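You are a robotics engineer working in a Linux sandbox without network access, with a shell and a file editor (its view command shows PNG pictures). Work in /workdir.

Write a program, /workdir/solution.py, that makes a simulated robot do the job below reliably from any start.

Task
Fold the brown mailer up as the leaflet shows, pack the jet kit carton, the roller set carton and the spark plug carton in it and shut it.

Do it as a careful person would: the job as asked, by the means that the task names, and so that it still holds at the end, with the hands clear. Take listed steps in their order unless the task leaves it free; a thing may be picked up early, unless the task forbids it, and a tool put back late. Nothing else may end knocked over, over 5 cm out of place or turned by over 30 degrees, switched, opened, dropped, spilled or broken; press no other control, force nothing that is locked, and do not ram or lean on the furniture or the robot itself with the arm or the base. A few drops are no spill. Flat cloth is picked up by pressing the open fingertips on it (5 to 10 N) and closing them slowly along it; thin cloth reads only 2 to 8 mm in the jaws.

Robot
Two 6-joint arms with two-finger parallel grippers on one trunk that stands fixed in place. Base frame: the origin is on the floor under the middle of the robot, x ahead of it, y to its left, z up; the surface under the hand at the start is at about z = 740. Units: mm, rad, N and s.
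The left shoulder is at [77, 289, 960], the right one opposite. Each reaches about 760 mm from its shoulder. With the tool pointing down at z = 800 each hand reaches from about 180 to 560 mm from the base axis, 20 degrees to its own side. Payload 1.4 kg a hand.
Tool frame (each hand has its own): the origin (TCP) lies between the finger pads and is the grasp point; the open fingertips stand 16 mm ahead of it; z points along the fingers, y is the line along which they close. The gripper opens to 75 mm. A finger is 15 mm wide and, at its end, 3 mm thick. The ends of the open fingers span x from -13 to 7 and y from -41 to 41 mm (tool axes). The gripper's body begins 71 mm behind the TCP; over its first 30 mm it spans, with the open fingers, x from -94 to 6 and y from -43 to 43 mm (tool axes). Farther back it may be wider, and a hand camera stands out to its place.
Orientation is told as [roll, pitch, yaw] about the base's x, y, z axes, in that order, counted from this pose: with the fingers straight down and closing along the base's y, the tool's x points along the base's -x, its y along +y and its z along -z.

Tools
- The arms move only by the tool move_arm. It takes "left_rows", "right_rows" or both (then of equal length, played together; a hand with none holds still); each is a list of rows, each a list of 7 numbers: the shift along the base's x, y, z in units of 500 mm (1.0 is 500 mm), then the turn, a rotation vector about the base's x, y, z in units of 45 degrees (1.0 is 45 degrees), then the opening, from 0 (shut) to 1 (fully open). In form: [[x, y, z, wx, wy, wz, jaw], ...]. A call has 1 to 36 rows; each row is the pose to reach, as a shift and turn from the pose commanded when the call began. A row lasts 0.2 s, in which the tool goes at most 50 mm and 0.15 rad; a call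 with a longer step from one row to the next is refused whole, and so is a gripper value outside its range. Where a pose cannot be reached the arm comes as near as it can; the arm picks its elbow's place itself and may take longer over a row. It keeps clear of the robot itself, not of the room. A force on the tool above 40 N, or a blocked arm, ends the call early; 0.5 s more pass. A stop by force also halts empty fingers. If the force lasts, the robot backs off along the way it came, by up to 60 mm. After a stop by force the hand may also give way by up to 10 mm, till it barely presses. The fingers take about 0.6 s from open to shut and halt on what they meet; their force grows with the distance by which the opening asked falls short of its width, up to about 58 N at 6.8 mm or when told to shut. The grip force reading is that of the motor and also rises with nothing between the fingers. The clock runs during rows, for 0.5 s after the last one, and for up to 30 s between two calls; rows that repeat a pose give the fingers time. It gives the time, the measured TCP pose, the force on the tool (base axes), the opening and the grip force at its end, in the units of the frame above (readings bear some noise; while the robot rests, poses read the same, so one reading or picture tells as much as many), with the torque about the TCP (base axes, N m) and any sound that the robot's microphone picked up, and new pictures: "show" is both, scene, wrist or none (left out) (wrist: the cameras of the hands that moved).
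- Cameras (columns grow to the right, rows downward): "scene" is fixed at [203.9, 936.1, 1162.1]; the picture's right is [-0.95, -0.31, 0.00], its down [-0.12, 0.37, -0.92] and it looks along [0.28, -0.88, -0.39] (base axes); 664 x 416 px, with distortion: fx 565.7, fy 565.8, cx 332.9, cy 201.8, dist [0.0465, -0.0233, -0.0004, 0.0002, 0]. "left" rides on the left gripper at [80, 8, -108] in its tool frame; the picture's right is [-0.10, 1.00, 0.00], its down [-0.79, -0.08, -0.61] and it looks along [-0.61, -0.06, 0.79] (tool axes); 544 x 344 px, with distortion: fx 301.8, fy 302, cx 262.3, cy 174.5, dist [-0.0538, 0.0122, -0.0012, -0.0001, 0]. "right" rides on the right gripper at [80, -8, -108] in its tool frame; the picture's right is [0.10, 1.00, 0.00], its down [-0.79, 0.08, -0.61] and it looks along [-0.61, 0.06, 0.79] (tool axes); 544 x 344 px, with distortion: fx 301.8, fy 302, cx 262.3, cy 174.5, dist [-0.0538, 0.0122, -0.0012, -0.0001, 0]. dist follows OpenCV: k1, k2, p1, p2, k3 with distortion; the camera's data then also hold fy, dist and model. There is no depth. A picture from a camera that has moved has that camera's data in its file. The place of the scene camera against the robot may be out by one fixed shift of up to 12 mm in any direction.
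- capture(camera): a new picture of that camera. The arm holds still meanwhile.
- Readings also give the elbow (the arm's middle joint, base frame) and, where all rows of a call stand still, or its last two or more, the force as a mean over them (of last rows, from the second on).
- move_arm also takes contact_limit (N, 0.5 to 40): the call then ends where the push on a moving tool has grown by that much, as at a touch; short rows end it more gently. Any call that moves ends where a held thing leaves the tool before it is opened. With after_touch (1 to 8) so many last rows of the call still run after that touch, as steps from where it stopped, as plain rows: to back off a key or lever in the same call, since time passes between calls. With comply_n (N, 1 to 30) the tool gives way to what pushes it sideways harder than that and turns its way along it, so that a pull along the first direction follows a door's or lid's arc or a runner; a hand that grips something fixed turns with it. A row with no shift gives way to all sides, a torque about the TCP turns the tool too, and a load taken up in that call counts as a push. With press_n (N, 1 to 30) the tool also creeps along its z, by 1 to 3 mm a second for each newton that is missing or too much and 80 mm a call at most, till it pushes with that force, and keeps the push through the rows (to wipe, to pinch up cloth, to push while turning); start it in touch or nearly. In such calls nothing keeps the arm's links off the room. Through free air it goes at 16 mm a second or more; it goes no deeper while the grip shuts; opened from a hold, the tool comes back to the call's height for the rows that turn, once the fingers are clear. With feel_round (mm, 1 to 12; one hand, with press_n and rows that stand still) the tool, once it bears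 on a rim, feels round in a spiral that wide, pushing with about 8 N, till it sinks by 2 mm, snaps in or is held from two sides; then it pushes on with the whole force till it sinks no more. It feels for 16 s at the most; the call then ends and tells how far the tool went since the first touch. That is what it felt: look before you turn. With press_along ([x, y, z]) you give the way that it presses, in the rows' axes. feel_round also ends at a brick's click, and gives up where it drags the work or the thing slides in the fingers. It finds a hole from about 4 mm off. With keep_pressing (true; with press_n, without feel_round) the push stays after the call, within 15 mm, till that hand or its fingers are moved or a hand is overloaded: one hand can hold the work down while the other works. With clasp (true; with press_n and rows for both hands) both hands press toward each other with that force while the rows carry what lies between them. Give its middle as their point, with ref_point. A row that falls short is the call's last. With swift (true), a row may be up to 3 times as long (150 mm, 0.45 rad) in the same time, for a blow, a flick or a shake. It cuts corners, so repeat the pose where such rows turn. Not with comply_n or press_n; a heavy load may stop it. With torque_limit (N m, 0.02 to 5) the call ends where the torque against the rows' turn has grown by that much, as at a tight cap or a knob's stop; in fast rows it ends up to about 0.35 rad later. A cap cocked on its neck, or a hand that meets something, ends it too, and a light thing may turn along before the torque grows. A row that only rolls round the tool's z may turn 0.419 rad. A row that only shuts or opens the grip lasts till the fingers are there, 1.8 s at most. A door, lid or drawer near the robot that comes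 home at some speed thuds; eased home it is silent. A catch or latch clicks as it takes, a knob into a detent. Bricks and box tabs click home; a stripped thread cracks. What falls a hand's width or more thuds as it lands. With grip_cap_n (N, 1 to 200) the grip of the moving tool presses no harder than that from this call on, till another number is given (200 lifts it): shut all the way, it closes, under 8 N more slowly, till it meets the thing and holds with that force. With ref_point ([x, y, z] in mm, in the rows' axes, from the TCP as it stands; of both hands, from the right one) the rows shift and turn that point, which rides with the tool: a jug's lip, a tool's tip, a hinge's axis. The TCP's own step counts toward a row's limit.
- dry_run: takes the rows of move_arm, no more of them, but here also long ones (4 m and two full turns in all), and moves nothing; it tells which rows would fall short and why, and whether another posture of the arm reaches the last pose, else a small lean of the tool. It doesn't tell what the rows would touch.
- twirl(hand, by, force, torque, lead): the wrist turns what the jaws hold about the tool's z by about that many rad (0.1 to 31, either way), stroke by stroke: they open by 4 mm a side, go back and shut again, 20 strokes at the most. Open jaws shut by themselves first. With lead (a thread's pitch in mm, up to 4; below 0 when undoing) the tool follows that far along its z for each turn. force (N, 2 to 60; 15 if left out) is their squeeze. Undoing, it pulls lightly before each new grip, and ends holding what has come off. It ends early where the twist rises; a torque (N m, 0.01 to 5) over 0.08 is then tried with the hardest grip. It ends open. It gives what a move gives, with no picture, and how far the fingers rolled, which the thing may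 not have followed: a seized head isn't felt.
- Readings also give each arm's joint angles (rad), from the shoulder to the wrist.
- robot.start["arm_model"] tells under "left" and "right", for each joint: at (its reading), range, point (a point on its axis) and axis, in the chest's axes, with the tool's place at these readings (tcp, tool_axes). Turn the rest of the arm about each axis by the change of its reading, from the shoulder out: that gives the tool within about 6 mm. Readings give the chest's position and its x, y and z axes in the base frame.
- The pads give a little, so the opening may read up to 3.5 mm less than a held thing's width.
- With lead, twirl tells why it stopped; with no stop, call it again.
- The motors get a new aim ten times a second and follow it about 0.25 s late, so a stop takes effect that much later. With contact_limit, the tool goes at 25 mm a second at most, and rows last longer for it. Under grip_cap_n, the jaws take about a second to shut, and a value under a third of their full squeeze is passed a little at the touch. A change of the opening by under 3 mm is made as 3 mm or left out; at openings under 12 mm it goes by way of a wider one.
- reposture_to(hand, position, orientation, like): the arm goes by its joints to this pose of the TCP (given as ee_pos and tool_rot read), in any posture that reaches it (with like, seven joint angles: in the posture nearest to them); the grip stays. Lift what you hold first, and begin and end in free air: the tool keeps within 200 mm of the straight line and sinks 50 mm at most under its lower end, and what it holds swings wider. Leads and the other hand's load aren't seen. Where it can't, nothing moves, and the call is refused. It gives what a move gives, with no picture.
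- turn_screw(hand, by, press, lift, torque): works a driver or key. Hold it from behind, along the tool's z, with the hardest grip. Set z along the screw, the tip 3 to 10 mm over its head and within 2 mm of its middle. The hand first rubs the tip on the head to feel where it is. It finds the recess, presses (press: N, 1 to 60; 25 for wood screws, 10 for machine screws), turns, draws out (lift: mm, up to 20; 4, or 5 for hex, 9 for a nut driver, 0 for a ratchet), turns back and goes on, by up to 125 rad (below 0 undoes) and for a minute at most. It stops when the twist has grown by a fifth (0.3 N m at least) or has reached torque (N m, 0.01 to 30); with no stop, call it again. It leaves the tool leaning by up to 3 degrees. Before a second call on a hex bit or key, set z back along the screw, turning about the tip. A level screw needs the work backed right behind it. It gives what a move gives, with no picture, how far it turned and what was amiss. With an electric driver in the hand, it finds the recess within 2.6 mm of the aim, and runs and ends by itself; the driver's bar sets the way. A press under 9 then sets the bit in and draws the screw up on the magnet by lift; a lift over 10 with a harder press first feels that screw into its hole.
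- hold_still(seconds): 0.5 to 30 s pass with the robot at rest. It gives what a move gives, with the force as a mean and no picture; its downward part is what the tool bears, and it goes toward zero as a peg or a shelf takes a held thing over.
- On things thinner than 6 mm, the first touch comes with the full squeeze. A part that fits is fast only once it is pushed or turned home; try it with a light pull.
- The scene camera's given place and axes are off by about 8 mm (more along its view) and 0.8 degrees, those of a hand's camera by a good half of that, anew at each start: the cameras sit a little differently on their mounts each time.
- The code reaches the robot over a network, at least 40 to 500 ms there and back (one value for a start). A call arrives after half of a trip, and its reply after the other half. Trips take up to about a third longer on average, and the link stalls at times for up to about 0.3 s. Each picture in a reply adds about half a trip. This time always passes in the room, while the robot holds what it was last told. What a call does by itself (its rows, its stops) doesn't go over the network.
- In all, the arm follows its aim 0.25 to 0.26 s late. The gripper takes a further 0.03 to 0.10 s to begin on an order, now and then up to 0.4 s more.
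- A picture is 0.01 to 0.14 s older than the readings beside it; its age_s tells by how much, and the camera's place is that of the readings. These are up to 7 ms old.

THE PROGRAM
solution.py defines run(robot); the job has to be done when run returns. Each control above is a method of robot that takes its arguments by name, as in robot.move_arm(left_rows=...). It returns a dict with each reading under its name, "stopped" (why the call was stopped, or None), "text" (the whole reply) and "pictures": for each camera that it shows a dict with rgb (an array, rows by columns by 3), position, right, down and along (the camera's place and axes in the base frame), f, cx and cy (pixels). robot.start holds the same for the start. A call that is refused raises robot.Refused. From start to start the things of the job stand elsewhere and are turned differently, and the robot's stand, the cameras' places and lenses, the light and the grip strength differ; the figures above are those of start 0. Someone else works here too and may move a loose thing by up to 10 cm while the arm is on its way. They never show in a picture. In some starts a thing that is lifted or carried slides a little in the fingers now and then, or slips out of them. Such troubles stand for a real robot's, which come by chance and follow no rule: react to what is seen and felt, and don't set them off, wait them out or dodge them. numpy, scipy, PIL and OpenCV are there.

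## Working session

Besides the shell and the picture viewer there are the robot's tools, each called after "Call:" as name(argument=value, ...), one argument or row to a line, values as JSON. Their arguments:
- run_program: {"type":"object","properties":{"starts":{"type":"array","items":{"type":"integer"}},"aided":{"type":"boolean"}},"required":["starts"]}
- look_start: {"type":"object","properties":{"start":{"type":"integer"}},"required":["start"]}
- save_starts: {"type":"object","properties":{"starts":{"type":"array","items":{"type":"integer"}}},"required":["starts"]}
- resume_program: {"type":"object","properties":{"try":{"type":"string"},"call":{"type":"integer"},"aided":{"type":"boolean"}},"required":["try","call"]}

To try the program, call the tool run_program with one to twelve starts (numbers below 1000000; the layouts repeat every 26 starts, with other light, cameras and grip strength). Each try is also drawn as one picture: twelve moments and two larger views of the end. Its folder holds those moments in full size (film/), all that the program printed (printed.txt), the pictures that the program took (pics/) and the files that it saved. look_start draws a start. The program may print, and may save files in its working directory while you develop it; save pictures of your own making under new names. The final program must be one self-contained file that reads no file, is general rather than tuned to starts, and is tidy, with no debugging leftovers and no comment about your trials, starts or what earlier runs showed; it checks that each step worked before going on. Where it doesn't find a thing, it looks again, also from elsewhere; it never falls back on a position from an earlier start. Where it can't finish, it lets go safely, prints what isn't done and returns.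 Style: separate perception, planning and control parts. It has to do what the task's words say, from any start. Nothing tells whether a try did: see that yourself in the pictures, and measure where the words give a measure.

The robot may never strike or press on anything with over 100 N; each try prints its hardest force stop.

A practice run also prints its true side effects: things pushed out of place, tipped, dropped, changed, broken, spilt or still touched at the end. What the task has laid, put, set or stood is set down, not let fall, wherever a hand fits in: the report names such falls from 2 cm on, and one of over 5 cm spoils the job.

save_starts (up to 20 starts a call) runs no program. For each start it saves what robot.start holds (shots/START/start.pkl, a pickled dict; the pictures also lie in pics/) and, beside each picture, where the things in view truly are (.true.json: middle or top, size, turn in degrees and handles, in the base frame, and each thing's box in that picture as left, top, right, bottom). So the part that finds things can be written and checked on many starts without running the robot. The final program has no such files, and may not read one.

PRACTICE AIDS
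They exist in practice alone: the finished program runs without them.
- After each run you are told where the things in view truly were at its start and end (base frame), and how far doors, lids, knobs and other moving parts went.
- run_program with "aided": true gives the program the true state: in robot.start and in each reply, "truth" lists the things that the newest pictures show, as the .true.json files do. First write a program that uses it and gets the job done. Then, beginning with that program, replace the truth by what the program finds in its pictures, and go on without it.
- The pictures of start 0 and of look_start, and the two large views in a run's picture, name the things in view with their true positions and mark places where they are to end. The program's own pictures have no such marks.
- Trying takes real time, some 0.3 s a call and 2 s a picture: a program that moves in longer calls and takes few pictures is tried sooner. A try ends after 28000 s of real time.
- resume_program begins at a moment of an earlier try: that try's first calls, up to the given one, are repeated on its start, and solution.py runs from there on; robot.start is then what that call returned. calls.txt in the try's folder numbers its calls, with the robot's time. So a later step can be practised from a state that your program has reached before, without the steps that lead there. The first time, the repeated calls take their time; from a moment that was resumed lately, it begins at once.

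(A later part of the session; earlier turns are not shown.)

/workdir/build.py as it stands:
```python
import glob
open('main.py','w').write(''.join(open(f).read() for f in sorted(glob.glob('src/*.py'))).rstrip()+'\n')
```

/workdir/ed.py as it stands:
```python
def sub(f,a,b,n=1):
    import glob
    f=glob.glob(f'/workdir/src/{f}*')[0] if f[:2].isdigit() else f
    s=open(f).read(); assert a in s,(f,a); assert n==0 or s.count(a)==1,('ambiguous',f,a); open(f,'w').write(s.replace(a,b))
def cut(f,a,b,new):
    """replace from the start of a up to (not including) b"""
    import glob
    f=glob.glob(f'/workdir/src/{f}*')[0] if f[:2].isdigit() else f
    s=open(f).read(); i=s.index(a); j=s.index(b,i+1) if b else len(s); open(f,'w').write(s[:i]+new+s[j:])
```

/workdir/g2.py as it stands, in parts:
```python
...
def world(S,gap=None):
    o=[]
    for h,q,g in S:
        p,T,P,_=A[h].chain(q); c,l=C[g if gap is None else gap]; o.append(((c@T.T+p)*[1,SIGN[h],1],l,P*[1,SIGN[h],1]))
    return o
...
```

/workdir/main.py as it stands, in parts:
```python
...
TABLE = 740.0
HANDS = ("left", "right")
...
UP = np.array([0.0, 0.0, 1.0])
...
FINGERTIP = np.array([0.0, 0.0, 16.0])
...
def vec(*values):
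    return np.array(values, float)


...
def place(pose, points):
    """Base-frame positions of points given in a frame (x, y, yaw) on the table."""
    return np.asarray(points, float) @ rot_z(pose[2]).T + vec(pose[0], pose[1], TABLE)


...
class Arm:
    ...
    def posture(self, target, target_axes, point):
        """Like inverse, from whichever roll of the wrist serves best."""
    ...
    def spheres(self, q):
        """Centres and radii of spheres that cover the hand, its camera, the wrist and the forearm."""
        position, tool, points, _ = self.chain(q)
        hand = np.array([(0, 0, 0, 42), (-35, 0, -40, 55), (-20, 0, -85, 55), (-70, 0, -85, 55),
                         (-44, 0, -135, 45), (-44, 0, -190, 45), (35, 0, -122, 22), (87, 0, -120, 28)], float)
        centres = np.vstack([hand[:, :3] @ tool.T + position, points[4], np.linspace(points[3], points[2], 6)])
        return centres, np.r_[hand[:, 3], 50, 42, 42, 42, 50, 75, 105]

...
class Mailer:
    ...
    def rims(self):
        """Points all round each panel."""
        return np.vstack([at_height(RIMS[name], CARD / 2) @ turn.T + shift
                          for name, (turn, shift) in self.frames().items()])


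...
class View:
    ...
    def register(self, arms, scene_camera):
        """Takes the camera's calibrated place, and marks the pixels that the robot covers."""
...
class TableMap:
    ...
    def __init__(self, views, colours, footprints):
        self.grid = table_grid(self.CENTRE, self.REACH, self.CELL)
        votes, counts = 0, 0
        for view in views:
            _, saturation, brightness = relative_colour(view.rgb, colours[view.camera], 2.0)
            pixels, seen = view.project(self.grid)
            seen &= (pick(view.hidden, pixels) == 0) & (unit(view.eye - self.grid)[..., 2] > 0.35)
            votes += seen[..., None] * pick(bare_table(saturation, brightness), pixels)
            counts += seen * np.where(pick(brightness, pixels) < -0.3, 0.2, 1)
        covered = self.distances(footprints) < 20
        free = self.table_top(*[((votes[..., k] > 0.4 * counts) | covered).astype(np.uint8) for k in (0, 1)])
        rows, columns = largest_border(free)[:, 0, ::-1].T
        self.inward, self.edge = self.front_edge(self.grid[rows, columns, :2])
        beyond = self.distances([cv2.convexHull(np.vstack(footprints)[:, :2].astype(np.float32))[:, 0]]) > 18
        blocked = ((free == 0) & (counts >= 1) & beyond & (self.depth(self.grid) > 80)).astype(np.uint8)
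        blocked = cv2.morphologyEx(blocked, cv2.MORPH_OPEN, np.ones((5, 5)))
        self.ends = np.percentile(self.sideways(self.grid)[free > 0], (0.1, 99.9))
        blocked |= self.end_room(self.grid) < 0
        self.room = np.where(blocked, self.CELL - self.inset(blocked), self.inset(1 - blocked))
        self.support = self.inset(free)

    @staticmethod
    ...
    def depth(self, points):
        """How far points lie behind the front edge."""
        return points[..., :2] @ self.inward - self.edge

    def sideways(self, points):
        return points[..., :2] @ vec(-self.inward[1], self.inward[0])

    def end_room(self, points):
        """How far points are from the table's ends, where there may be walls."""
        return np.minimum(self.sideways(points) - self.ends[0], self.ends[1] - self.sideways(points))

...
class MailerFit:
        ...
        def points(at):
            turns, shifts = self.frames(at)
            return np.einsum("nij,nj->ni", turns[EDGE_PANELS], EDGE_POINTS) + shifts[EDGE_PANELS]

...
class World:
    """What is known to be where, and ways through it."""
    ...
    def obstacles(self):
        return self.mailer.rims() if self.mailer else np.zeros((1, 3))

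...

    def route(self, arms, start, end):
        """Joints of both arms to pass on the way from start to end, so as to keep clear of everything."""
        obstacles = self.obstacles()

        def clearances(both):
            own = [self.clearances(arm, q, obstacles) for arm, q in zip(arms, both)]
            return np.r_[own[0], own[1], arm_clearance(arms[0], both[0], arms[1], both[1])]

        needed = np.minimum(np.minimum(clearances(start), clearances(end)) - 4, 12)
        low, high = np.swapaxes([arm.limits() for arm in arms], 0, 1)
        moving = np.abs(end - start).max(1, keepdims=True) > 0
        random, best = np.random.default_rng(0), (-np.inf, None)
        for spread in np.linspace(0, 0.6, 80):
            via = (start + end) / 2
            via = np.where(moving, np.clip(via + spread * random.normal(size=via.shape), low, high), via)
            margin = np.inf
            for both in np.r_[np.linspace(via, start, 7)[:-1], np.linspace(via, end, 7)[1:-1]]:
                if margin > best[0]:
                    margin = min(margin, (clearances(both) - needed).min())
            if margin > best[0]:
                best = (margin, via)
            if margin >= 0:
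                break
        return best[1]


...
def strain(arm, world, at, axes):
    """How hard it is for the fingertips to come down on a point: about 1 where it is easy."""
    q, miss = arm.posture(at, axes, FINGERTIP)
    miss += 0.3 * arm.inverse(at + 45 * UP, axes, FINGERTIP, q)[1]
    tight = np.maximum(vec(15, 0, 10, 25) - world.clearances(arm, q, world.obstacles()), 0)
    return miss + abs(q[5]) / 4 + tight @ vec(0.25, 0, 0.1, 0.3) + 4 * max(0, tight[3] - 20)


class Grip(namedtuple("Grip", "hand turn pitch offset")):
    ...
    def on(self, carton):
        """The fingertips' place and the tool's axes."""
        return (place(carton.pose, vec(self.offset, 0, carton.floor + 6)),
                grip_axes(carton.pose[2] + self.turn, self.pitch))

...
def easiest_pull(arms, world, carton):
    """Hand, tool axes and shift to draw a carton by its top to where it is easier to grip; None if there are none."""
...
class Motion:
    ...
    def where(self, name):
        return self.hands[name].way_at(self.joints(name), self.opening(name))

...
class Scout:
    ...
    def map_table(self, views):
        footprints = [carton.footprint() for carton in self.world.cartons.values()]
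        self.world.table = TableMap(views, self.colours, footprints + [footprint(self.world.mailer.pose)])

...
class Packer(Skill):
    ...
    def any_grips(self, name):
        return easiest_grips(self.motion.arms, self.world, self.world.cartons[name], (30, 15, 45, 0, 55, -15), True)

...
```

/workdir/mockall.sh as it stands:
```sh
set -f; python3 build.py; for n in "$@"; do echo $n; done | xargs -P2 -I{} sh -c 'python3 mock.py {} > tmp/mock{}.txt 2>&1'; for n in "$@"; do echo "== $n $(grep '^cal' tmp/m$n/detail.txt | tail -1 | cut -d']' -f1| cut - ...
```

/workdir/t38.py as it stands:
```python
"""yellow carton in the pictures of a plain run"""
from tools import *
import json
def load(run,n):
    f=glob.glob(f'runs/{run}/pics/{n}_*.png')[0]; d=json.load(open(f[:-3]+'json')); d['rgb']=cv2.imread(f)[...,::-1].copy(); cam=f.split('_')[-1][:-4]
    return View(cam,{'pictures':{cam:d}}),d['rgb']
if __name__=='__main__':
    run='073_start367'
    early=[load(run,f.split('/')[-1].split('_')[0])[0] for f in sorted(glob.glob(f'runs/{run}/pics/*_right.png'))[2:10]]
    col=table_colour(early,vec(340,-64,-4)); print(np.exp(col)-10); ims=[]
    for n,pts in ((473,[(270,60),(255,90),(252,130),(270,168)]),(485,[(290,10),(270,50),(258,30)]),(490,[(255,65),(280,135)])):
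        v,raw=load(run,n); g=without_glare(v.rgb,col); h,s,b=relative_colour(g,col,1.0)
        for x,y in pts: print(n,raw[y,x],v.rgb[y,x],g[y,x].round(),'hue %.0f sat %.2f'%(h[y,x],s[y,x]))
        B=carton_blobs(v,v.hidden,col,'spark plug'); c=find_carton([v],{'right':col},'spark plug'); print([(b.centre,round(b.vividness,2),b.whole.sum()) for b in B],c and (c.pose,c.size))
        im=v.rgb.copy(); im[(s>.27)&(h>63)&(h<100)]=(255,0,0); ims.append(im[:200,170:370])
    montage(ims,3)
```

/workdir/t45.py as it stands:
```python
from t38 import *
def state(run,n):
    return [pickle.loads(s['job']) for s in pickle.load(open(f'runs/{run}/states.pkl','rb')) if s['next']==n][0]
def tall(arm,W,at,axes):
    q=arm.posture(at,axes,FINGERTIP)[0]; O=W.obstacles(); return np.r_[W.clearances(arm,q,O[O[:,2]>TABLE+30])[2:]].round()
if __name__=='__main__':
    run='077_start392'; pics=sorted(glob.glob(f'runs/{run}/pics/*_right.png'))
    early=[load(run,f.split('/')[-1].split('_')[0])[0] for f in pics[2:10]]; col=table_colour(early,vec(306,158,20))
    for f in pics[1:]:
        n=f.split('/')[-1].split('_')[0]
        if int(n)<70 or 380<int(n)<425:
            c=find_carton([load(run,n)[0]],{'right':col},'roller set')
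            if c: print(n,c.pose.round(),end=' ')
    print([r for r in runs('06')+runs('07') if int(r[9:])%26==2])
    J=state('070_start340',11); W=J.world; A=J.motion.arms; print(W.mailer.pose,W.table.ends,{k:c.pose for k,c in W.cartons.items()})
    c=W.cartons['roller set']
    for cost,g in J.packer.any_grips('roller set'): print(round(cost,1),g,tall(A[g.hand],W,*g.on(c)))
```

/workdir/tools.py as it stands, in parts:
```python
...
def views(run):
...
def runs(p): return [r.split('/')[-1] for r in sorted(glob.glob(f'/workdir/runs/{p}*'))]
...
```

View /workdir/tmp/a.png

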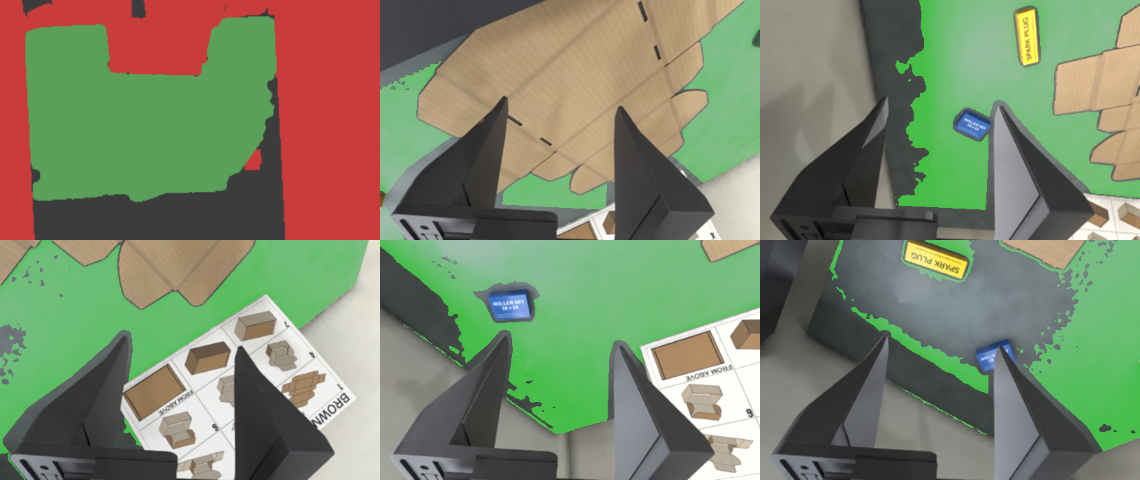

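```bash
cd /workdir; cat > t47.py <<'E'
"""blocked cells on the table, by survey: nearest to a shoulder, shallowest depth, area in front"""
from t45 import *
def remap(r):
    J=state(r,1); S=J.scout; V=[v for v in views(r) if v.d['tag'].startswith('find') and v.camera in HANDS and v.d['call']>9][:20]
    V=[v.register(S.arms,S.scene_camera) for v in V]; S.map_table(V); return J
def one(r):
    try: J=remap(r)
    except Exception as e: return None
    T=J.world.table; g=T.grid; m=(T.room<=0)&(T.end_room(g)>45); P=g[m]
    d=min(np.linalg.norm(P[:,:2]-a.points[0,:2],axis=1).min() for a in J.motion.arms.values())
    return int(r[9:])%26,r[9:],round(d),round(T.depth(P).min()),round(T.ends[0]),round(T.ends[1])
if __name__=='__main__':
    from multiprocessing import Pool
    with Pool(2) as p: R=sorted(filter(None,p.map(one,[x for a in sys.argv[1:] for x in runs(a)])))
    print(len(R),' '.join('%d/%s:%d,%d,w%d'%(*r[:4],r[5]-r[4]) for r in R))
E
python3 t47.py 065 066 067 069 070 071 076 078
```

```text
57 0/234:680,526,w1198 1/235:657,503,w1190 2/340:650,533,w1194 2/392:651,531,w1187 3/133:666,530,w1179 3/237:662,526,w1185 3/367:274,118,w1133 4/238:707,534,w1193 5/161:591,521,w1184 5/187:593,519,w1146 5/265:588,520,w1192 6/162:680,529,w1197 6/240:680,527,w1197 7/163:736,516,w1195 7/241:742,528,w1188 8/164:650,517,w1196 8/242:650,515,w1194 9/243:626,502,w1198 9/243:626,502,w1198 10/140:598,553,w1082 10/166:598,569,w1195 10/192:594,550,w1138 10/270:597,559,w1107 11/193:620,527,w1192 11/245:620,532,w1189 11/375:620,523,w1196 12/194:690,509,w1193 12/246:276,80,w1196 13/247:682,518,w1225 14/144:541,213,w1247 14/326:642,518,w1190 15/197:738,532,w1201 15/249:736,531,w1198 16/302:720,543,w1200 17/199:669,529,w1201 17/251:674,536,w1196 18/200:683,529,w1184 19/201:233,80,w1229 19/305:270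,80,w1234 20/202:635,528,w1189 20/384:639,527,w1188 21/203:736,543,w1201 22/230:640,520,w1193 22/256:638,518,w1200 22/282:640,522,w1190 22/308:641,518,w1190 22/334:640,522,w1193 23/153:506,513,w1196 23/179:499,506,w972 23/205:504,515,w992 23/283:502,505,w992 24/180:601,540,w1189 24/232:597,534,w1188 24/258:601,536,w1189 24/284:601,536,w1192 24/336:601,537,w1196 25/207:640,498,w1190
```

```bash
cd /workdir && cat > tmp/e.py <<'E'
from ed import *
sub('35','''        blocked = ((free == 0) & (counts >= 1) & beyond & (self.depth(self.grid) > 80)).astype(np.uint8)
        blocked = cv2.morphologyEx(blocked, cv2.MORPH_OPEN, np.ones((5, 5)))
        self.ends = np.percentile(self.sideways(self.grid)[free > 0], (0.1, 99.9))
''','''        self.ends = np.percentile(self.sideways(self.grid)[free > 0], (0.1, 99.9))
        under_arms = self.depth(self.grid) < np.where(self.end_room(self.grid) > 60, 330, 80)  # only shadows lie there
        blocked = ((free == 0) & (counts >= 1) & beyond & ~under_arms).astype(np.uint8)
        blocked = cv2.morphologyEx(blocked, cv2.MORPH_OPEN, np.ones((5, 5)))
''')
sub('50','''    def route(self, arms, start, end):''','''    def lid_overlap(self, arm, q):
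        """How far an arm would reach into the raised lid, and so tip the box."""
        (centres, radii), rims = arm.spheres(q), self.obstacles()
        return (radii - cdist(rims[rims[:, 2] > TABLE + 90], centres)).max(initial=0)

    def route(self, arms, start, end):''')
sub('50','''    return miss + abs(q[5]) / 4 + tight @ vec(0.25, 0, 0.1, 0.3) + 4 * max(0, tight[3] - 20)
''','''    collision = max(0, tight[3] - 20) + max(0, world.lid_overlap(arm, q) - 5)
    return miss + abs(q[5]) / 4 + tight @ vec(0.25, 0, 0.1, 0.3) + 4 * collision
''')
E
PYTHONPATH=. python3 tmp/e.py; python3 build.py; cat > t48.py <<'E'
from t45 import *
def show(tag,J,k):
    W=J.world; A=J.motion.arms; c=W.cartons[k]; o=[]
    for cost,g in J.packer.any_grips(k): o.append('%s %.0f lid %.0f'%(g.hand[0],cost,real(W,A[g.hand],A[g.hand].posture(*g.on(c),FINGERTIP)[0])))
    p=easiest_pull(A,W,c); top=place(c.pose,c.size[2]*UP)
    print(tag,o,p and (p[0],p[2],[round(real(W,A[p[0]],A[p[0]].posture(top+s*p[2]+z*UP,p[1],FINGERTIP)[0])) for s,z in ((0,60),(0,0),(.5,0),(1,0),(1,100))]))
real=World.lid_overlap; up=state('070_start340',11).world.mailer
J=state('078_start392',1); new=state('078_start392',1); S=new.scout
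S.map_table([v.register(S.arms,S.scene_camera) for v in views('078_start392') if v.camera in HANDS][-20:])
J.world.mailer=new.world.mailer=up
World.lid_overlap=lambda *a:0; show('old map, old cost',J,'roller set')
World.lid_overlap=real; show('old map, new cost',J,'roller set'); show('new map',new,'roller set')
for pose in ((430,-425,0),(330,-430,10),(520,-410,80),(400,-110,0),(440,-130,30),(490,-60,90)):
    new.world.cartons['roller set']=new.world.cartons['roller set']._replace(pose=vec(*pose))
    World.lid_overlap=lambda *a:0; show(f'{pose} old',new,'roller set')
    World.lid_overlap=real; show('     new',new,'roller set')
E
python3 t48.py
```

```text
old map, old cost ['l 32 lid 25', 'r 228 lid 0'] ('left', array([-69.3,  40. ,   0. ]), [0, 2, 17, 19, 6])
old map, new cost ['l 63 lid 0', 'r 228 lid 0'] ('left', array([-80.,   0.,   0.]), [0, 0, 0, 0, 0])
new map ['r 0 lid 0', 'l 63 lid 0'] ('right', array([-80.,   0.,   0.]), [0, 0, 0, 0, 0])
(430, -425, 0) old ['l 144 lid 0', 'r 234 lid 0'] None
     new ['l 144 lid 0', 'r 234 lid 0'] None
(330, -430, 10) old ['l 131 lid 0', 'r 216 lid 0'] None
     new ['l 131 lid 0', 'r 216 lid 0'] None
(520, -410, 80) old ['r 32 lid 0', 'l 166 lid 0'] None
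     new ['r 32 lid 0', 'l 166 lid 0'] None
(400, -110, 0) old ['r 4 lid 16', 'l 7 lid 16'] ('right', array([ -0., -80.,   0.]), [27, 0, 0, 0, 0])
     new ['r 5 lid 0', 'l 8 lid 0'] ('right', array([ -0., -80.,   0.]), [27, 0, 0, 0, 0])
(440, -130, 30) old ['r 4 lid 12', 'l 16 lid 10'] ('right', array([ 40. , -69.3,   0. ]), [21, 0, 0, 0, 0])
     new ['r 5 lid 0', 'l 17 lid 2'] ('right', array([ 40. , -69.3,   0. ]), [21, 0, 0, 0, 0])
(490, -60, 90) old ['r 2 lid 4', 'l 6 lid 23'] ('right', array([ 40. , -69.3,   0. ]), [0, 0, 0, 0, 0])
     new ['r 2 lid 4', 'l 42 lid 14'] ('right', array([ 40. , -69.3,   0. ]), [0, 0, 0, 0, 0])
```

```bash
cd /workdir && SKIP='crease_front_ear\|views_from\|crease_wing\|turn_back' sh mockall.sh 0 2 3 5 10 23 && awk 'length>120' main.py && cp main.py tmp/v4.py && cp main.py solution.py
```

```text
== 0 [385.   17.9   0.  g3 ALL DONE
== 2 [384.9   0.   -2.  g5 ALL DONE
== 3 [384.8   0.    0.  g5 ALL DONE
== 5 [389.7 -33.9   3.6 g5 ALL DONE
== 10 [395.3 -97.    6.6 g5 ALL DONE slide_blank:1852 arms 12
== 23 [384.6   0.1  -0.  g6 ALL DONE
```

Call:
run_program(
  starts=[392,417,418,423,424,428,431,432,435,436,438,440],
  aided=false,
)

```text
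start 392: the program ran to its end; ended at 1131 s after 516 calls; force stops 0; side effects: none; picture: runs/079_start392/film.png
truly, at the start (base frame, mm): brown mailer middle [306.0, 158.0, 741.0], turned -70.0 degrees; jet kit carton middle [351.0, 485.0, 748.0], turned -101.0 degrees; brown mailer inside top [309.0, 159.0, 743.0], turned -70.0 degrees; roller set carton middle [490.0, -228.0, 749.0], turned 68.0 degrees; spark plug carton middle [300.0, -173.0, 750.0], turned -156.0 degrees; brown mailer right front ear middle [259.0, 5.0, 741.0], turned to -0.0 degrees (shut 90.0, open 0.0); brown mailer left outer wall middle [257.0, 289.0, 741.0], turned to 0.0 degrees (shut 90.0, open 0.0); brown mailer left back ear middle [352.0, 311.0, 741.0], turned to 0.0 degrees (shut 90.0, open 0.0); brown mailer right wall top middle [368.0, -11.0, 741.0], turned to 0.0 degrees (shut 90.0, open 0.0); brown mailer right outer wall middle [354.0, 26.0, 741.0], turned to 0.0 degrees (shut 90.0, open 0.0); brown mailer back wall middle [398.0, 192.0, 741.0], turned to -0.0 degrees (shut 90.0, open 0.0); brown mailer right inner wall middle [381.0, -48.0, 741.0], turned to 0.0 degrees (shut 90.0, open 0.0); brown mailer left wall top middle [244.0, 327.0, 741.0], turned to 0.0 degrees (shut 90.0, open 0.0); brown mailer left front ear middle [171.0, 244.0, 741.0], turned to -0.0 degrees (shut 90.0, open 0.0); brown mailer front wall middle [214.0, 124.0, 741.0], turned to 0.0 degrees (shut 90.0, open 0.0); brown mailer left inner wall middle [230.0, 363.0, 741.0], turned to 0.0 degrees (shut 90.0, open 0.0)
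truly, at the end (base frame, mm): brown mailer left wall top middle [367.0, 118.0, 815.0], turned to 80.8 degrees (shut 90.0, open 0.0); brown mailer left front ear middle [333.0, 118.0, 777.0], turned to 89.6 degrees (shut 90.0, open 0.0); brown mailer left outer wall middle [367.0, 121.0, 778.0], turned to 89.7 degrees (shut 90.0, open 0.0); brown mailer right wall top middle [368.0, -82.0, 815.0], turned to 82.1 degrees (shut 90.0, open 0.0); brown mailer left inner wall middle [367.0, 114.0, 780.0], turned to 98.5 degrees (shut 90.0, open 0.0); brown mailer left lid wing middle [369.0, 106.0, 785.0], turned to 97.8 degrees (shut 90.0, open 0.0); brown mailer right outer wall middle [368.0, -86.0, 778.0], turned to 89.7 degrees (shut 90.0, open 0.0); brown mailer right inner wall middle [368.0, -79.0, 779.0], turned to 97.3 degrees (shut 90.0, open 0.0); brown mailer right lid wing middle [369.0, -69.0, 785.0], turned to 100.7 degrees (shut 90.0, open 0.0); brown mailer lid middle [368.0, 18.0, 812.0], turned to 91.5 degrees (shut 90.0, open 0.0); brown mailer front wall middle [306.0, 18.0, 778.0], turned to 89.3 degrees (shut 90.0, open 0.0); brown mailer tuck flap middle [309.0, 18.0, 777.0], turned to 88.2 degrees (shut 90.0, open 0.0); brown mailer back wall middle [429.0, 18.0, 778.0], turned to 90.7 degrees (shut 90.0, open 0.0)
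truly, parts that move: brown mailer right front ear turns from 90 (shut) to 0 (open) degrees: -0 at the start, -25.4 to 147.6 on the way, 89.6 at the end; brown mailer left outer wall turns from 90 (shut) to 0 (open) degrees: 0 at the start, 0 to 90.3 on the way, 89.7 at the end; brown mailer left back ear turns from 90 (shut) to 0 (open) degrees: 0 at the start, 0 to 160.2 on the way, 90 at the end; brown mailer right wall top turns from 90 (shut) to 0 (open) degrees: 0 at the start, 0 to 99.1 on the way, 82.1 at the end; brown mailer right outer wall turns from 90 (shut) to 0 (open) degrees: 0 at the start, 0 to 90.3 on the way, 89.7 at the end; brown mailer back wall turns from 90 (shut) to 0 (open) degrees: -0 at the start, -0 to 91.1 on the way, 90.7 at the end; brown mailer right inner wall turns from 90 (shut) to 0 (open) degrees: 0 at the start, 0 to 109.1 on the way, 97.3 at the end; brown mailer left wall top turns from 90 (shut) to 0 (open) degrees: 0 at the start, 0 to 99.7 on the way, 80.8 at the end
The mailer is folded, packed and shut.

start 417: the program ran to its end; ended at 1085 s after 544 calls; force stops 0; side effects: none; picture: runs/079_start417/film.png
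truly, at the start (base frame, mm): brown mailer middle [381.0, 19.0, 741.0], turned -68.0 degrees; jet kit carton middle [373.0, 427.0, 748.0], turned 38.0 degrees; brown mailer inside top [385.0, 20.0, 743.0], turned -68.0 degrees; roller set carton middle [454.0, -273.0, 749.0], turned -180.0 degrees; spark plug carton middle [317.0, -219.0, 750.0], turned -152.0 degrees; brown mailer right front ear middle [340.0, -136.0, 741.0], turned to -0.0 degrees (shut 90.0, open 0.0); brown mailer right wall top middle [449.0, -148.0, 741.0], turned to 0.0 degrees (shut 90.0, open 0.0); brown mailer right outer wall middle [434.0, -111.0, 741.0], turned to 0.0 degrees (shut 90.0, open 0.0); brown mailer right inner wall middle [463.0, -184.0, 741.0], turned to 0.0 degrees (shut 90.0, open 0.0); brown mailer front wall middle [291.0, -18.0, 741.0], turned to 0.0 degrees (shut 90.0, open 0.0); brown mailer left outer wall middle [329.0, 148.0, 741.0], turned to 0.0 degrees (shut 90.0, open 0.0); brown mailer left wall top middle [314.0, 185.0, 741.0], turned to 0.0 degrees (shut 90.0, open 0.0); brown mailer left front ear middle [244.0, 101.0, 741.0], turned to -0.0 degrees (shut 90.0, open 0.0); brown mailer left inner wall middle [299.0, 222.0, 741.0], turned to 0.0 degrees (shut 90.0, open 0.0); brown mailer right back ear middle [519.0, -63.0, 741.0], turned to 0.0 degrees (shut 90.0, open 0.0); brown mailer left back ear middle [423.0, 173.0, 741.0], turned to 0.0 degrees (shut 90.0, open 0.0)
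truly, at the end (base frame, mm): brown mailer right wall top middle [371.0, -102.0, 815.0], turned to 81.8 degrees (shut 90.0, open 0.0); brown mailer left wall top middle [369.0, 98.0, 815.0], turned to 81.4 degrees (shut 90.0, open 0.0); brown mailer left front ear middle [334.0, 98.0, 777.0], turned to 89.6 degrees (shut 90.0, open 0.0); brown mailer right outer wall middle [371.0, -105.0, 778.0], turned to 89.7 degrees (shut 90.0, open 0.0); brown mailer left outer wall middle [369.0, 102.0, 778.0], turned to 89.7 degrees (shut 90.0, open 0.0); brown mailer right inner wall middle [371.0, -98.0, 780.0], turned to 97.6 degrees (shut 90.0, open 0.0); brown mailer left inner wall middle [369.0, 94.0, 780.0], turned to 98.0 degrees (shut 90.0, open 0.0); brown mailer right lid wing middle [373.0, -90.0, 785.0], turned to 97.7 degrees (shut 90.0, open 0.0); brown mailer left lid wing middle [370.0, 86.0, 785.0], turned to 98.1 degrees (shut 90.0, open 0.0); brown mailer lid middle [371.0, -2.0, 812.0], turned to 91.5 degrees (shut 90.0, open 0.0); brown mailer front wall middle [308.0, -3.0, 778.0], turned to 89.4 degrees (shut 90.0, open 0.0); brown mailer tuck flap middle [311.0, -3.0, 777.0], turned to 88.1 degrees (shut 90.0, open 0.0); brown mailer back wall middle [431.0, -1.0, 778.0], turned to 90.7 degrees (shut 90.0, open 0.0)
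truly, parts that move: brown mailer right front ear turns from 90 (shut) to 0 (open) degrees: -0 at the start, -27.9 to 152.6 on the way, 89.6 at the end; brown mailer right wall top turns from 90 (shut) to 0 (open) degrees: 0 at the start, 0 to 99.4 on the way, 81.8 at the end; brown mailer right outer wall turns from 90 (shut) to 0 (open) degrees: 0 at the start, 0 to 90.3 on the way, 89.7 at the end; brown mailer right inner wall turns from 90 (shut) to 0 (open) degrees: 0 at the start, 0 to 108.9 on the way, 97.6 at the end; brown mailer front wall turns from 90 (shut) to 0 (open) degrees: 0 at the start, 0 to 147.1 on the way, 89.4 at the end; brown mailer left outer wall turns from 90 (shut) to 0 (open) degrees: 0 at the start, 0 to 90.3 on the way, 89.7 at the end; brown mailer left wall top turns from 90 (shut) to 0 (open) degrees: 0 at the start, 0 to 99.4 on the way, 81.4 at the end; brown mailer left front ear turns from 90 (shut) to 0 (open) degrees: -0 at the start, -27.9 to 149.6 on the way, 89.6 at the end
Trying again to bring the blank within reach: the roller set carton has moved.
Trying again to bring the blank within reach: the roller set carton has moved.
The mailer is folded, packed and shut.

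start 418: the program ran to its end; ended at 1122 s after 528 calls; force stops 0; side effects: none; picture: runs/079_start418/film.png
truly, at the start (base frame, mm): brown mailer middle [306.0, 158.0, 741.0], turned -70.0 degrees; jet kit carton middle [351.0, 485.0, 748.0], turned -101.0 degrees; brown mailer inside top [309.0, 159.0, 743.0], turned -70.0 degrees; roller set carton middle [490.0, -228.0, 749.0], turned 68.0 degrees; spark plug carton middle [300.0, -173.0, 750.0], turned -156.0 degrees; brown mailer right front ear middle [259.0, 5.0, 741.0], turned to -0.0 degrees (shut 90.0, open 0.0); brown mailer left outer wall middle [257.0, 289.0, 741.0], turned to 0.0 degrees (shut 90.0, open 0.0); brown mailer left wall top middle [244.0, 327.0, 741.0], turned to 0.0 degrees (shut 90.0, open 0.0); brown mailer right outer wall middle [354.0, 26.0, 741.0], turned to 0.0 degrees (shut 90.0, open 0.0); brown mailer left back ear middle [352.0, 311.0, 741.0], turned to 0.0 degrees (shut 90.0, open 0.0); brown mailer right wall top middle [368.0, -11.0, 741.0], turned to 0.0 degrees (shut 90.0, open 0.0); brown mailer right inner wall middle [381.0, -48.0, 741.0], turned to 0.0 degrees (shut 90.0, open 0.0); brown mailer left inner wall middle [230.0, 363.0, 741.0], turned to 0.0 degrees (shut 90.0, open 0.0); brown mailer left front ear middle [171.0, 244.0, 741.0], turned to -0.0 degrees (shut 90.0, open 0.0); brown mailer back wall middle [398.0, 192.0, 741.0], turned to -0.0 degrees (shut 90.0, open 0.0); brown mailer front wall middle [214.0, 124.0, 741.0], turned to 0.0 degrees (shut 90.0, open 0.0)
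truly, at the end (base frame, mm): brown mailer left wall top middle [361.0, 106.0, 815.0], turned to 81.1 degrees (shut 90.0, open 0.0); brown mailer right wall top middle [357.0, -94.0, 815.0], turned to 81.2 degrees (shut 90.0, open 0.0); brown mailer left front ear middle [327.0, 106.0, 777.0], turned to 89.6 degrees (shut 90.0, open 0.0); brown mailer left outer wall middle [361.0, 109.0, 778.0], turned to 89.7 degrees (shut 90.0, open 0.0); brown mailer left inner wall middle [361.0, 102.0, 780.0], turned to 98.3 degrees (shut 90.0, open 0.0); brown mailer left lid wing middle [362.0, 94.0, 785.0], turned to 98.7 degrees (shut 90.0, open 0.0); brown mailer right outer wall middle [357.0, -98.0, 778.0], turned to 89.7 degrees (shut 90.0, open 0.0); brown mailer right inner wall middle [357.0, -91.0, 780.0], turned to 98.1 degrees (shut 90.0, open 0.0); brown mailer right lid wing middle [359.0, -83.0, 785.0], turned to 97.9 degrees (shut 90.0, open 0.0); brown mailer lid middle [360.0, 6.0, 812.0], turned to 91.5 degrees (shut 90.0, open 0.0); brown mailer front wall middle [297.0, 7.0, 778.0], turned to 89.4 degrees (shut 90.0, open 0.0); brown mailer tuck flap middle [300.0, 7.0, 777.0], turned to 88.2 degrees (shut 90.0, open 0.0); brown mailer back wall middle [420.0, 5.0, 778.0], turned to 90.7 degrees (shut 90.0, open 0.0)
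truly, parts that move: brown mailer right front ear turns from 90 (shut) to 0 (open) degrees: -0 at the start, -27.9 to 149.4 on the way, 89.6 at the end; brown mailer left outer wall turns from 90 (shut) to 0 (open) degrees: 0 at the start, 0 to 90.3 on the way, 89.7 at the end; brown mailer left wall top turns from 90 (shut) to 0 (open) degrees: 0 at the start, 0 to 99.6 on the way, 81.1 at the end; brown mailer right outer wall turns from 90 (shut) to 0 (open) degrees: 0 at the start, 0 to 90.3 on the way, 89.7 at the end; brown mailer left back ear turns from 90 (shut) to 0 (open) degrees: 0 at the start, -0.5 to 162.4 on the way, 89.6 at the end; brown mailer right wall top turns from 90 (shut) to 0 (open) degrees: 0 at the start, 0 to 99.4 on the way, 81.2 at the end; brown mailer right inner wall turns from 90 (shut) to 0 (open) degrees: 0 at the start, 0 to 110.4 on the way, 98.1 at the end; brown mailer left inner wall turns from 90 (shut) to 0 (open) degrees: 0 at the start, 0 to 110 on the way, 98.3 at the end
The mailer is folded, packed and shut.

start 423: the program ran to its end; ended at 964 s after 496 calls; force stops 0; side effects: none; picture: runs/079_start423/film.png
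truly, at the start (base frame, mm): brown mailer middle [397.0, 48.0, 741.0], turned -114.0 degrees; jet kit carton middle [420.0, 351.0, 748.0], turned 20.0 degrees; brown mailer inside top [401.0, 46.0, 743.0], turned -114.0 degrees; roller set carton middle [538.0, -277.0, 749.0], turned -152.0 degrees; spark plug carton middle [484.0, -396.0, 750.0], turned -176.0 degrees; brown mailer right inner wall middle [307.0, -152.0, 741.0], turned to 0.0 degrees (shut 90.0, open 0.0); brown mailer right wall top middle [323.0, -117.0, 741.0], turned to 0.0 degrees (shut 90.0, open 0.0); brown mailer right outer wall middle [340.0, -80.0, 741.0], turned to 0.0 degrees (shut 90.0, open 0.0); brown mailer right back ear middle [433.0, -109.0, 741.0], turned to 0.0 degrees (shut 90.0, open 0.0); brown mailer front wall middle [308.0, 88.0, 741.0], turned to 0.0 degrees (shut 90.0, open 0.0); brown mailer left front ear middle [361.0, 204.0, 741.0], turned to -0.0 degrees (shut 90.0, open 0.0); brown mailer right front ear middle [257.0, -29.0, 741.0], turned to -0.0 degrees (shut 90.0, open 0.0); brown mailer right lid wing middle [526.0, -141.0, 741.0], turned to 0.0 degrees (shut 90.0, open 0.0); brown mailer left outer wall middle [455.0, 175.0, 741.0], turned to 0.0 degrees (shut 90.0, open 0.0); brown mailer back wall middle [487.0, 7.0, 741.0], turned to -0.0 degrees (shut 90.0, open 0.0); brown mailer left wall top middle [471.0, 212.0, 741.0], turned to 0.0 degrees (shut 90.0, open 0.0)
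truly, at the end (base frame, mm): brown mailer right wall top middle [371.0, -104.0, 815.0], turned to 81.0 degrees (shut 90.0, open 0.0); brown mailer left wall top middle [372.0, 96.0, 815.0], turned to 81.6 degrees (shut 90.0, open 0.0); brown mailer right outer wall middle [371.0, -107.0, 778.0], turned to 89.7 degrees (shut 90.0, open 0.0); brown mailer left front ear middle [338.0, 96.0, 777.0], turned to 89.6 degrees (shut 90.0, open 0.0); brown mailer right inner wall middle [371.0, -100.0, 780.0], turned to 98.4 degrees (shut 90.0, open 0.0); brown mailer right lid wing middle [373.0, -92.0, 785.0], turned to 98.6 degrees (shut 90.0, open 0.0); brown mailer left outer wall middle [372.0, 100.0, 778.0], turned to 89.7 degrees (shut 90.0, open 0.0); brown mailer left inner wall middle [372.0, 93.0, 780.0], turned to 97.7 degrees (shut 90.0, open 0.0); brown mailer left lid wing middle [373.0, 85.0, 785.0], turned to 97.5 degrees (shut 90.0, open 0.0); brown mailer lid middle [372.0, -4.0, 812.0], turned to 91.4 degrees (shut 90.0, open 0.0); brown mailer front wall middle [310.0, -4.0, 778.0], turned to 89.3 degrees (shut 90.0, open 0.0); brown mailer tuck flap middle [313.0, -4.0, 777.0], turned to 88.2 degrees (shut 90.0, open 0.0); brown mailer back wall middle [432.0, -4.0, 778.0], turned to 90.7 degrees (shut 90.0, open 0.0)
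truly, parts that move: brown mailer right inner wall turns from 90 (shut) to 0 (open) degrees: 0 at the start, 0 to 110.2 on the way, 98.4 at the end; brown mailer right wall top turns from 90 (shut) to 0 (open) degrees: 0 at the start, 0 to 99.4 on the way, 81 at the end; brown mailer right outer wall turns from 90 (shut) to 0 (open) degrees: 0 at the start, 0 to 90.3 on the way, 89.7 at the end; brown mailer right back ear turns from 90 (shut) to 0 (open) degrees: 0 at the start, -0.5 to 163.5 on the way, 89.6 at the end; brown mailer front wall turns from 90 (shut) to 0 (open) degrees: 0 at the start, 0 to 147.2 on the way, 89.3 at the end; brown mailer left front ear turns from 90 (shut) to 0 (open) degrees: -0 at the start, -27.9 to 150.5 on the way, 89.6 at the end; brown mailer right front ear turns from 90 (shut) to 0 (open) degrees: -0 at the start, -27.9 to 149.7 on the way, 89.6 at the end; brown mailer right lid wing turns from 90 (shut) to 0 (open) degrees: 0 at the start, 0 to 167.2 on the way, 98.6 at the end
The mailer is folded, packed and shut.

start 424: the program ran to its end; ended at 1020 s after 495 calls; force stops 0; side effects: none; picture: runs/079_start424/film.png
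truly, at the start (base frame, mm): brown mailer middle [392.0, -59.0, 741.0], turned -117.0 degrees; jet kit carton middle [432.0, 313.0, 748.0], turned -168.0 degrees; brown mailer inside top [395.0, -61.0, 743.0], turned -117.0 degrees; roller set carton middle [492.0, -377.0, 749.0], turned -78.0 degrees; spark plug carton middle [314.0, -368.0, 750.0], turned -36.0 degrees; brown mailer right inner wall middle [292.0, -254.0, 741.0], turned to 0.0 degrees (shut 90.0, open 0.0); brown mailer right wall top middle [310.0, -219.0, 741.0], turned to 0.0 degrees (shut 90.0, open 0.0); brown mailer right outer wall middle [328.0, -184.0, 741.0], turned to 0.0 degrees (shut 90.0, open 0.0); brown mailer right back ear middle [420.0, -217.0, 741.0], turned to 0.0 degrees (shut 90.0, open 0.0); brown mailer right front ear middle [248.0, -129.0, 741.0], turned to -0.0 degrees (shut 90.0, open 0.0); brown mailer right lid wing middle [511.0, -253.0, 741.0], turned to 0.0 degrees (shut 90.0, open 0.0); brown mailer back wall middle [479.0, -103.0, 741.0], turned to -0.0 degrees (shut 90.0, open 0.0); brown mailer front wall middle [304.0, -15.0, 741.0], turned to 0.0 degrees (shut 90.0, open 0.0); brown mailer lid middle [565.0, -147.0, 741.0], turned to -0.0 degrees (shut 90.0, open 0.0); brown mailer tuck flap middle [648.0, -189.0, 741.0], turned to -0.0 degrees (shut 90.0, open 0.0); brown mailer left inner wall middle [491.0, 136.0, 741.0], turned to 0.0 degrees (shut 90.0, open 0.0)
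truly, at the end (base frame, mm): brown mailer right wall top middle [368.0, -104.0, 815.0], turned to 81.7 degrees (shut 90.0, open 0.0); brown mailer left wall top middle [369.0, 96.0, 815.0], turned to 80.6 degrees (shut 90.0, open 0.0); brown mailer right outer wall middle [368.0, -108.0, 778.0], turned to 89.7 degrees (shut 90.0, open 0.0); brown mailer right inner wall middle [368.0, -100.0, 780.0], turned to 97.7 degrees (shut 90.0, open 0.0); brown mailer left front ear middle [334.0, 96.0, 777.0], turned to 89.6 degrees (shut 90.0, open 0.0); brown mailer right lid wing middle [369.0, -92.0, 785.0], turned to 98.6 degrees (shut 90.0, open 0.0); brown mailer left outer wall middle [369.0, 99.0, 778.0], turned to 89.7 degrees (shut 90.0, open 0.0); brown mailer left inner wall middle [369.0, 92.0, 780.0], turned to 98.8 degrees (shut 90.0, open 0.0); brown mailer left lid wing middle [370.0, 84.0, 785.0], turned to 98.6 degrees (shut 90.0, open 0.0); brown mailer lid middle [369.0, -4.0, 812.0], turned to 91.4 degrees (shut 90.0, open 0.0); brown mailer front wall middle [306.0, -4.0, 778.0], turned to 89.4 degrees (shut 90.0, open 0.0); brown mailer tuck flap middle [309.0, -4.0, 777.0], turned to 88.2 degrees (shut 90.0, open 0.0); brown mailer back wall middle [429.0, -4.0, 778.0], turned to 90.8 degrees (shut 90.0, open 0.0)
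truly, parts that move: brown mailer right inner wall turns from 90 (shut) to 0 (open) degrees: 0 at the start, 0 to 108.4 on the way, 97.7 at the end; brown mailer right wall top turns from 90 (shut) to 0 (open) degrees: 0 at the start, 0 to 99.3 on the way, 81.7 at the end; brown mailer right outer wall turns from 90 (shut) to 0 (open) degrees: 0 at the start, 0 to 90.3 on the way, 89.7 at the end; brown mailer right back ear turns from 90 (shut) to 0 (open) degrees: 0 at the start, 0 to 163.1 on the way, 89.6 at the end; brown mailer right front ear turns from 90 (shut) to 0 (open) degrees: -0 at the start, -27.9 to 150.5 on the way, 89.6 at the end; brown mailer right lid wing turns from 90 (shut) to 0 (open) degrees: 0 at the start, 0 to 167.5 on the way, 98.6 at the end; brown mailer back wall turns from 90 (shut) to 0 (open) degrees: -0 at the start, -0 to 91.1 on the way, 90.8 at the end; brown mailer front wall turns from 90 (shut) to 0 (open) degrees: 0 at the start, 0 to 147.2 on the way, 89.4 at the end
The mailer is folded, packed and shut.

start 428: the program ran to its end; ended at 1022 s after 531 calls; force stops 0; side effects: none; picture: runs/079_start428/film.png
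truly, at the start (base frame, mm): brown mailer middle [419.0, 26.0, 741.0], turned -118.0 degrees; jet kit carton middle [389.0, 355.0, 748.0], turned 180.0 degrees; brown mailer inside top [423.0, 24.0, 743.0], turned -118.0 degrees; roller set carton middle [485.0, -378.0, 749.0], turned 172.0 degrees; spark plug carton middle [313.0, -344.0, 750.0], turned -139.0 degrees; brown mailer right inner wall middle [315.0, -167.0, 741.0], turned to 0.0 degrees (shut 90.0, open 0.0); brown mailer right wall top middle [334.0, -133.0, 741.0], turned to 0.0 degrees (shut 90.0, open 0.0); brown mailer right outer wall middle [353.0, -98.0, 741.0], turned to 0.0 degrees (shut 90.0, open 0.0); brown mailer right back ear middle [444.0, -133.0, 741.0], turned to 0.0 degrees (shut 90.0, open 0.0); brown mailer right front ear middle [274.0, -41.0, 741.0], turned to -0.0 degrees (shut 90.0, open 0.0); brown mailer right lid wing middle [534.0, -172.0, 741.0], turned to 0.0 degrees (shut 90.0, open 0.0); brown mailer back wall middle [506.0, -21.0, 741.0], turned to -0.0 degrees (shut 90.0, open 0.0); brown mailer front wall middle [333.0, 72.0, 741.0], turned to 0.0 degrees (shut 90.0, open 0.0); brown mailer left front ear middle [395.0, 184.0, 741.0], turned to -0.0 degrees (shut 90.0, open 0.0); brown mailer lid middle [590.0, -67.0, 741.0], turned to -0.0 degrees (shut 90.0, open 0.0); brown mailer left inner wall middle [523.0, 218.0, 741.0], turned to 0.0 degrees (shut 90.0, open 0.0)
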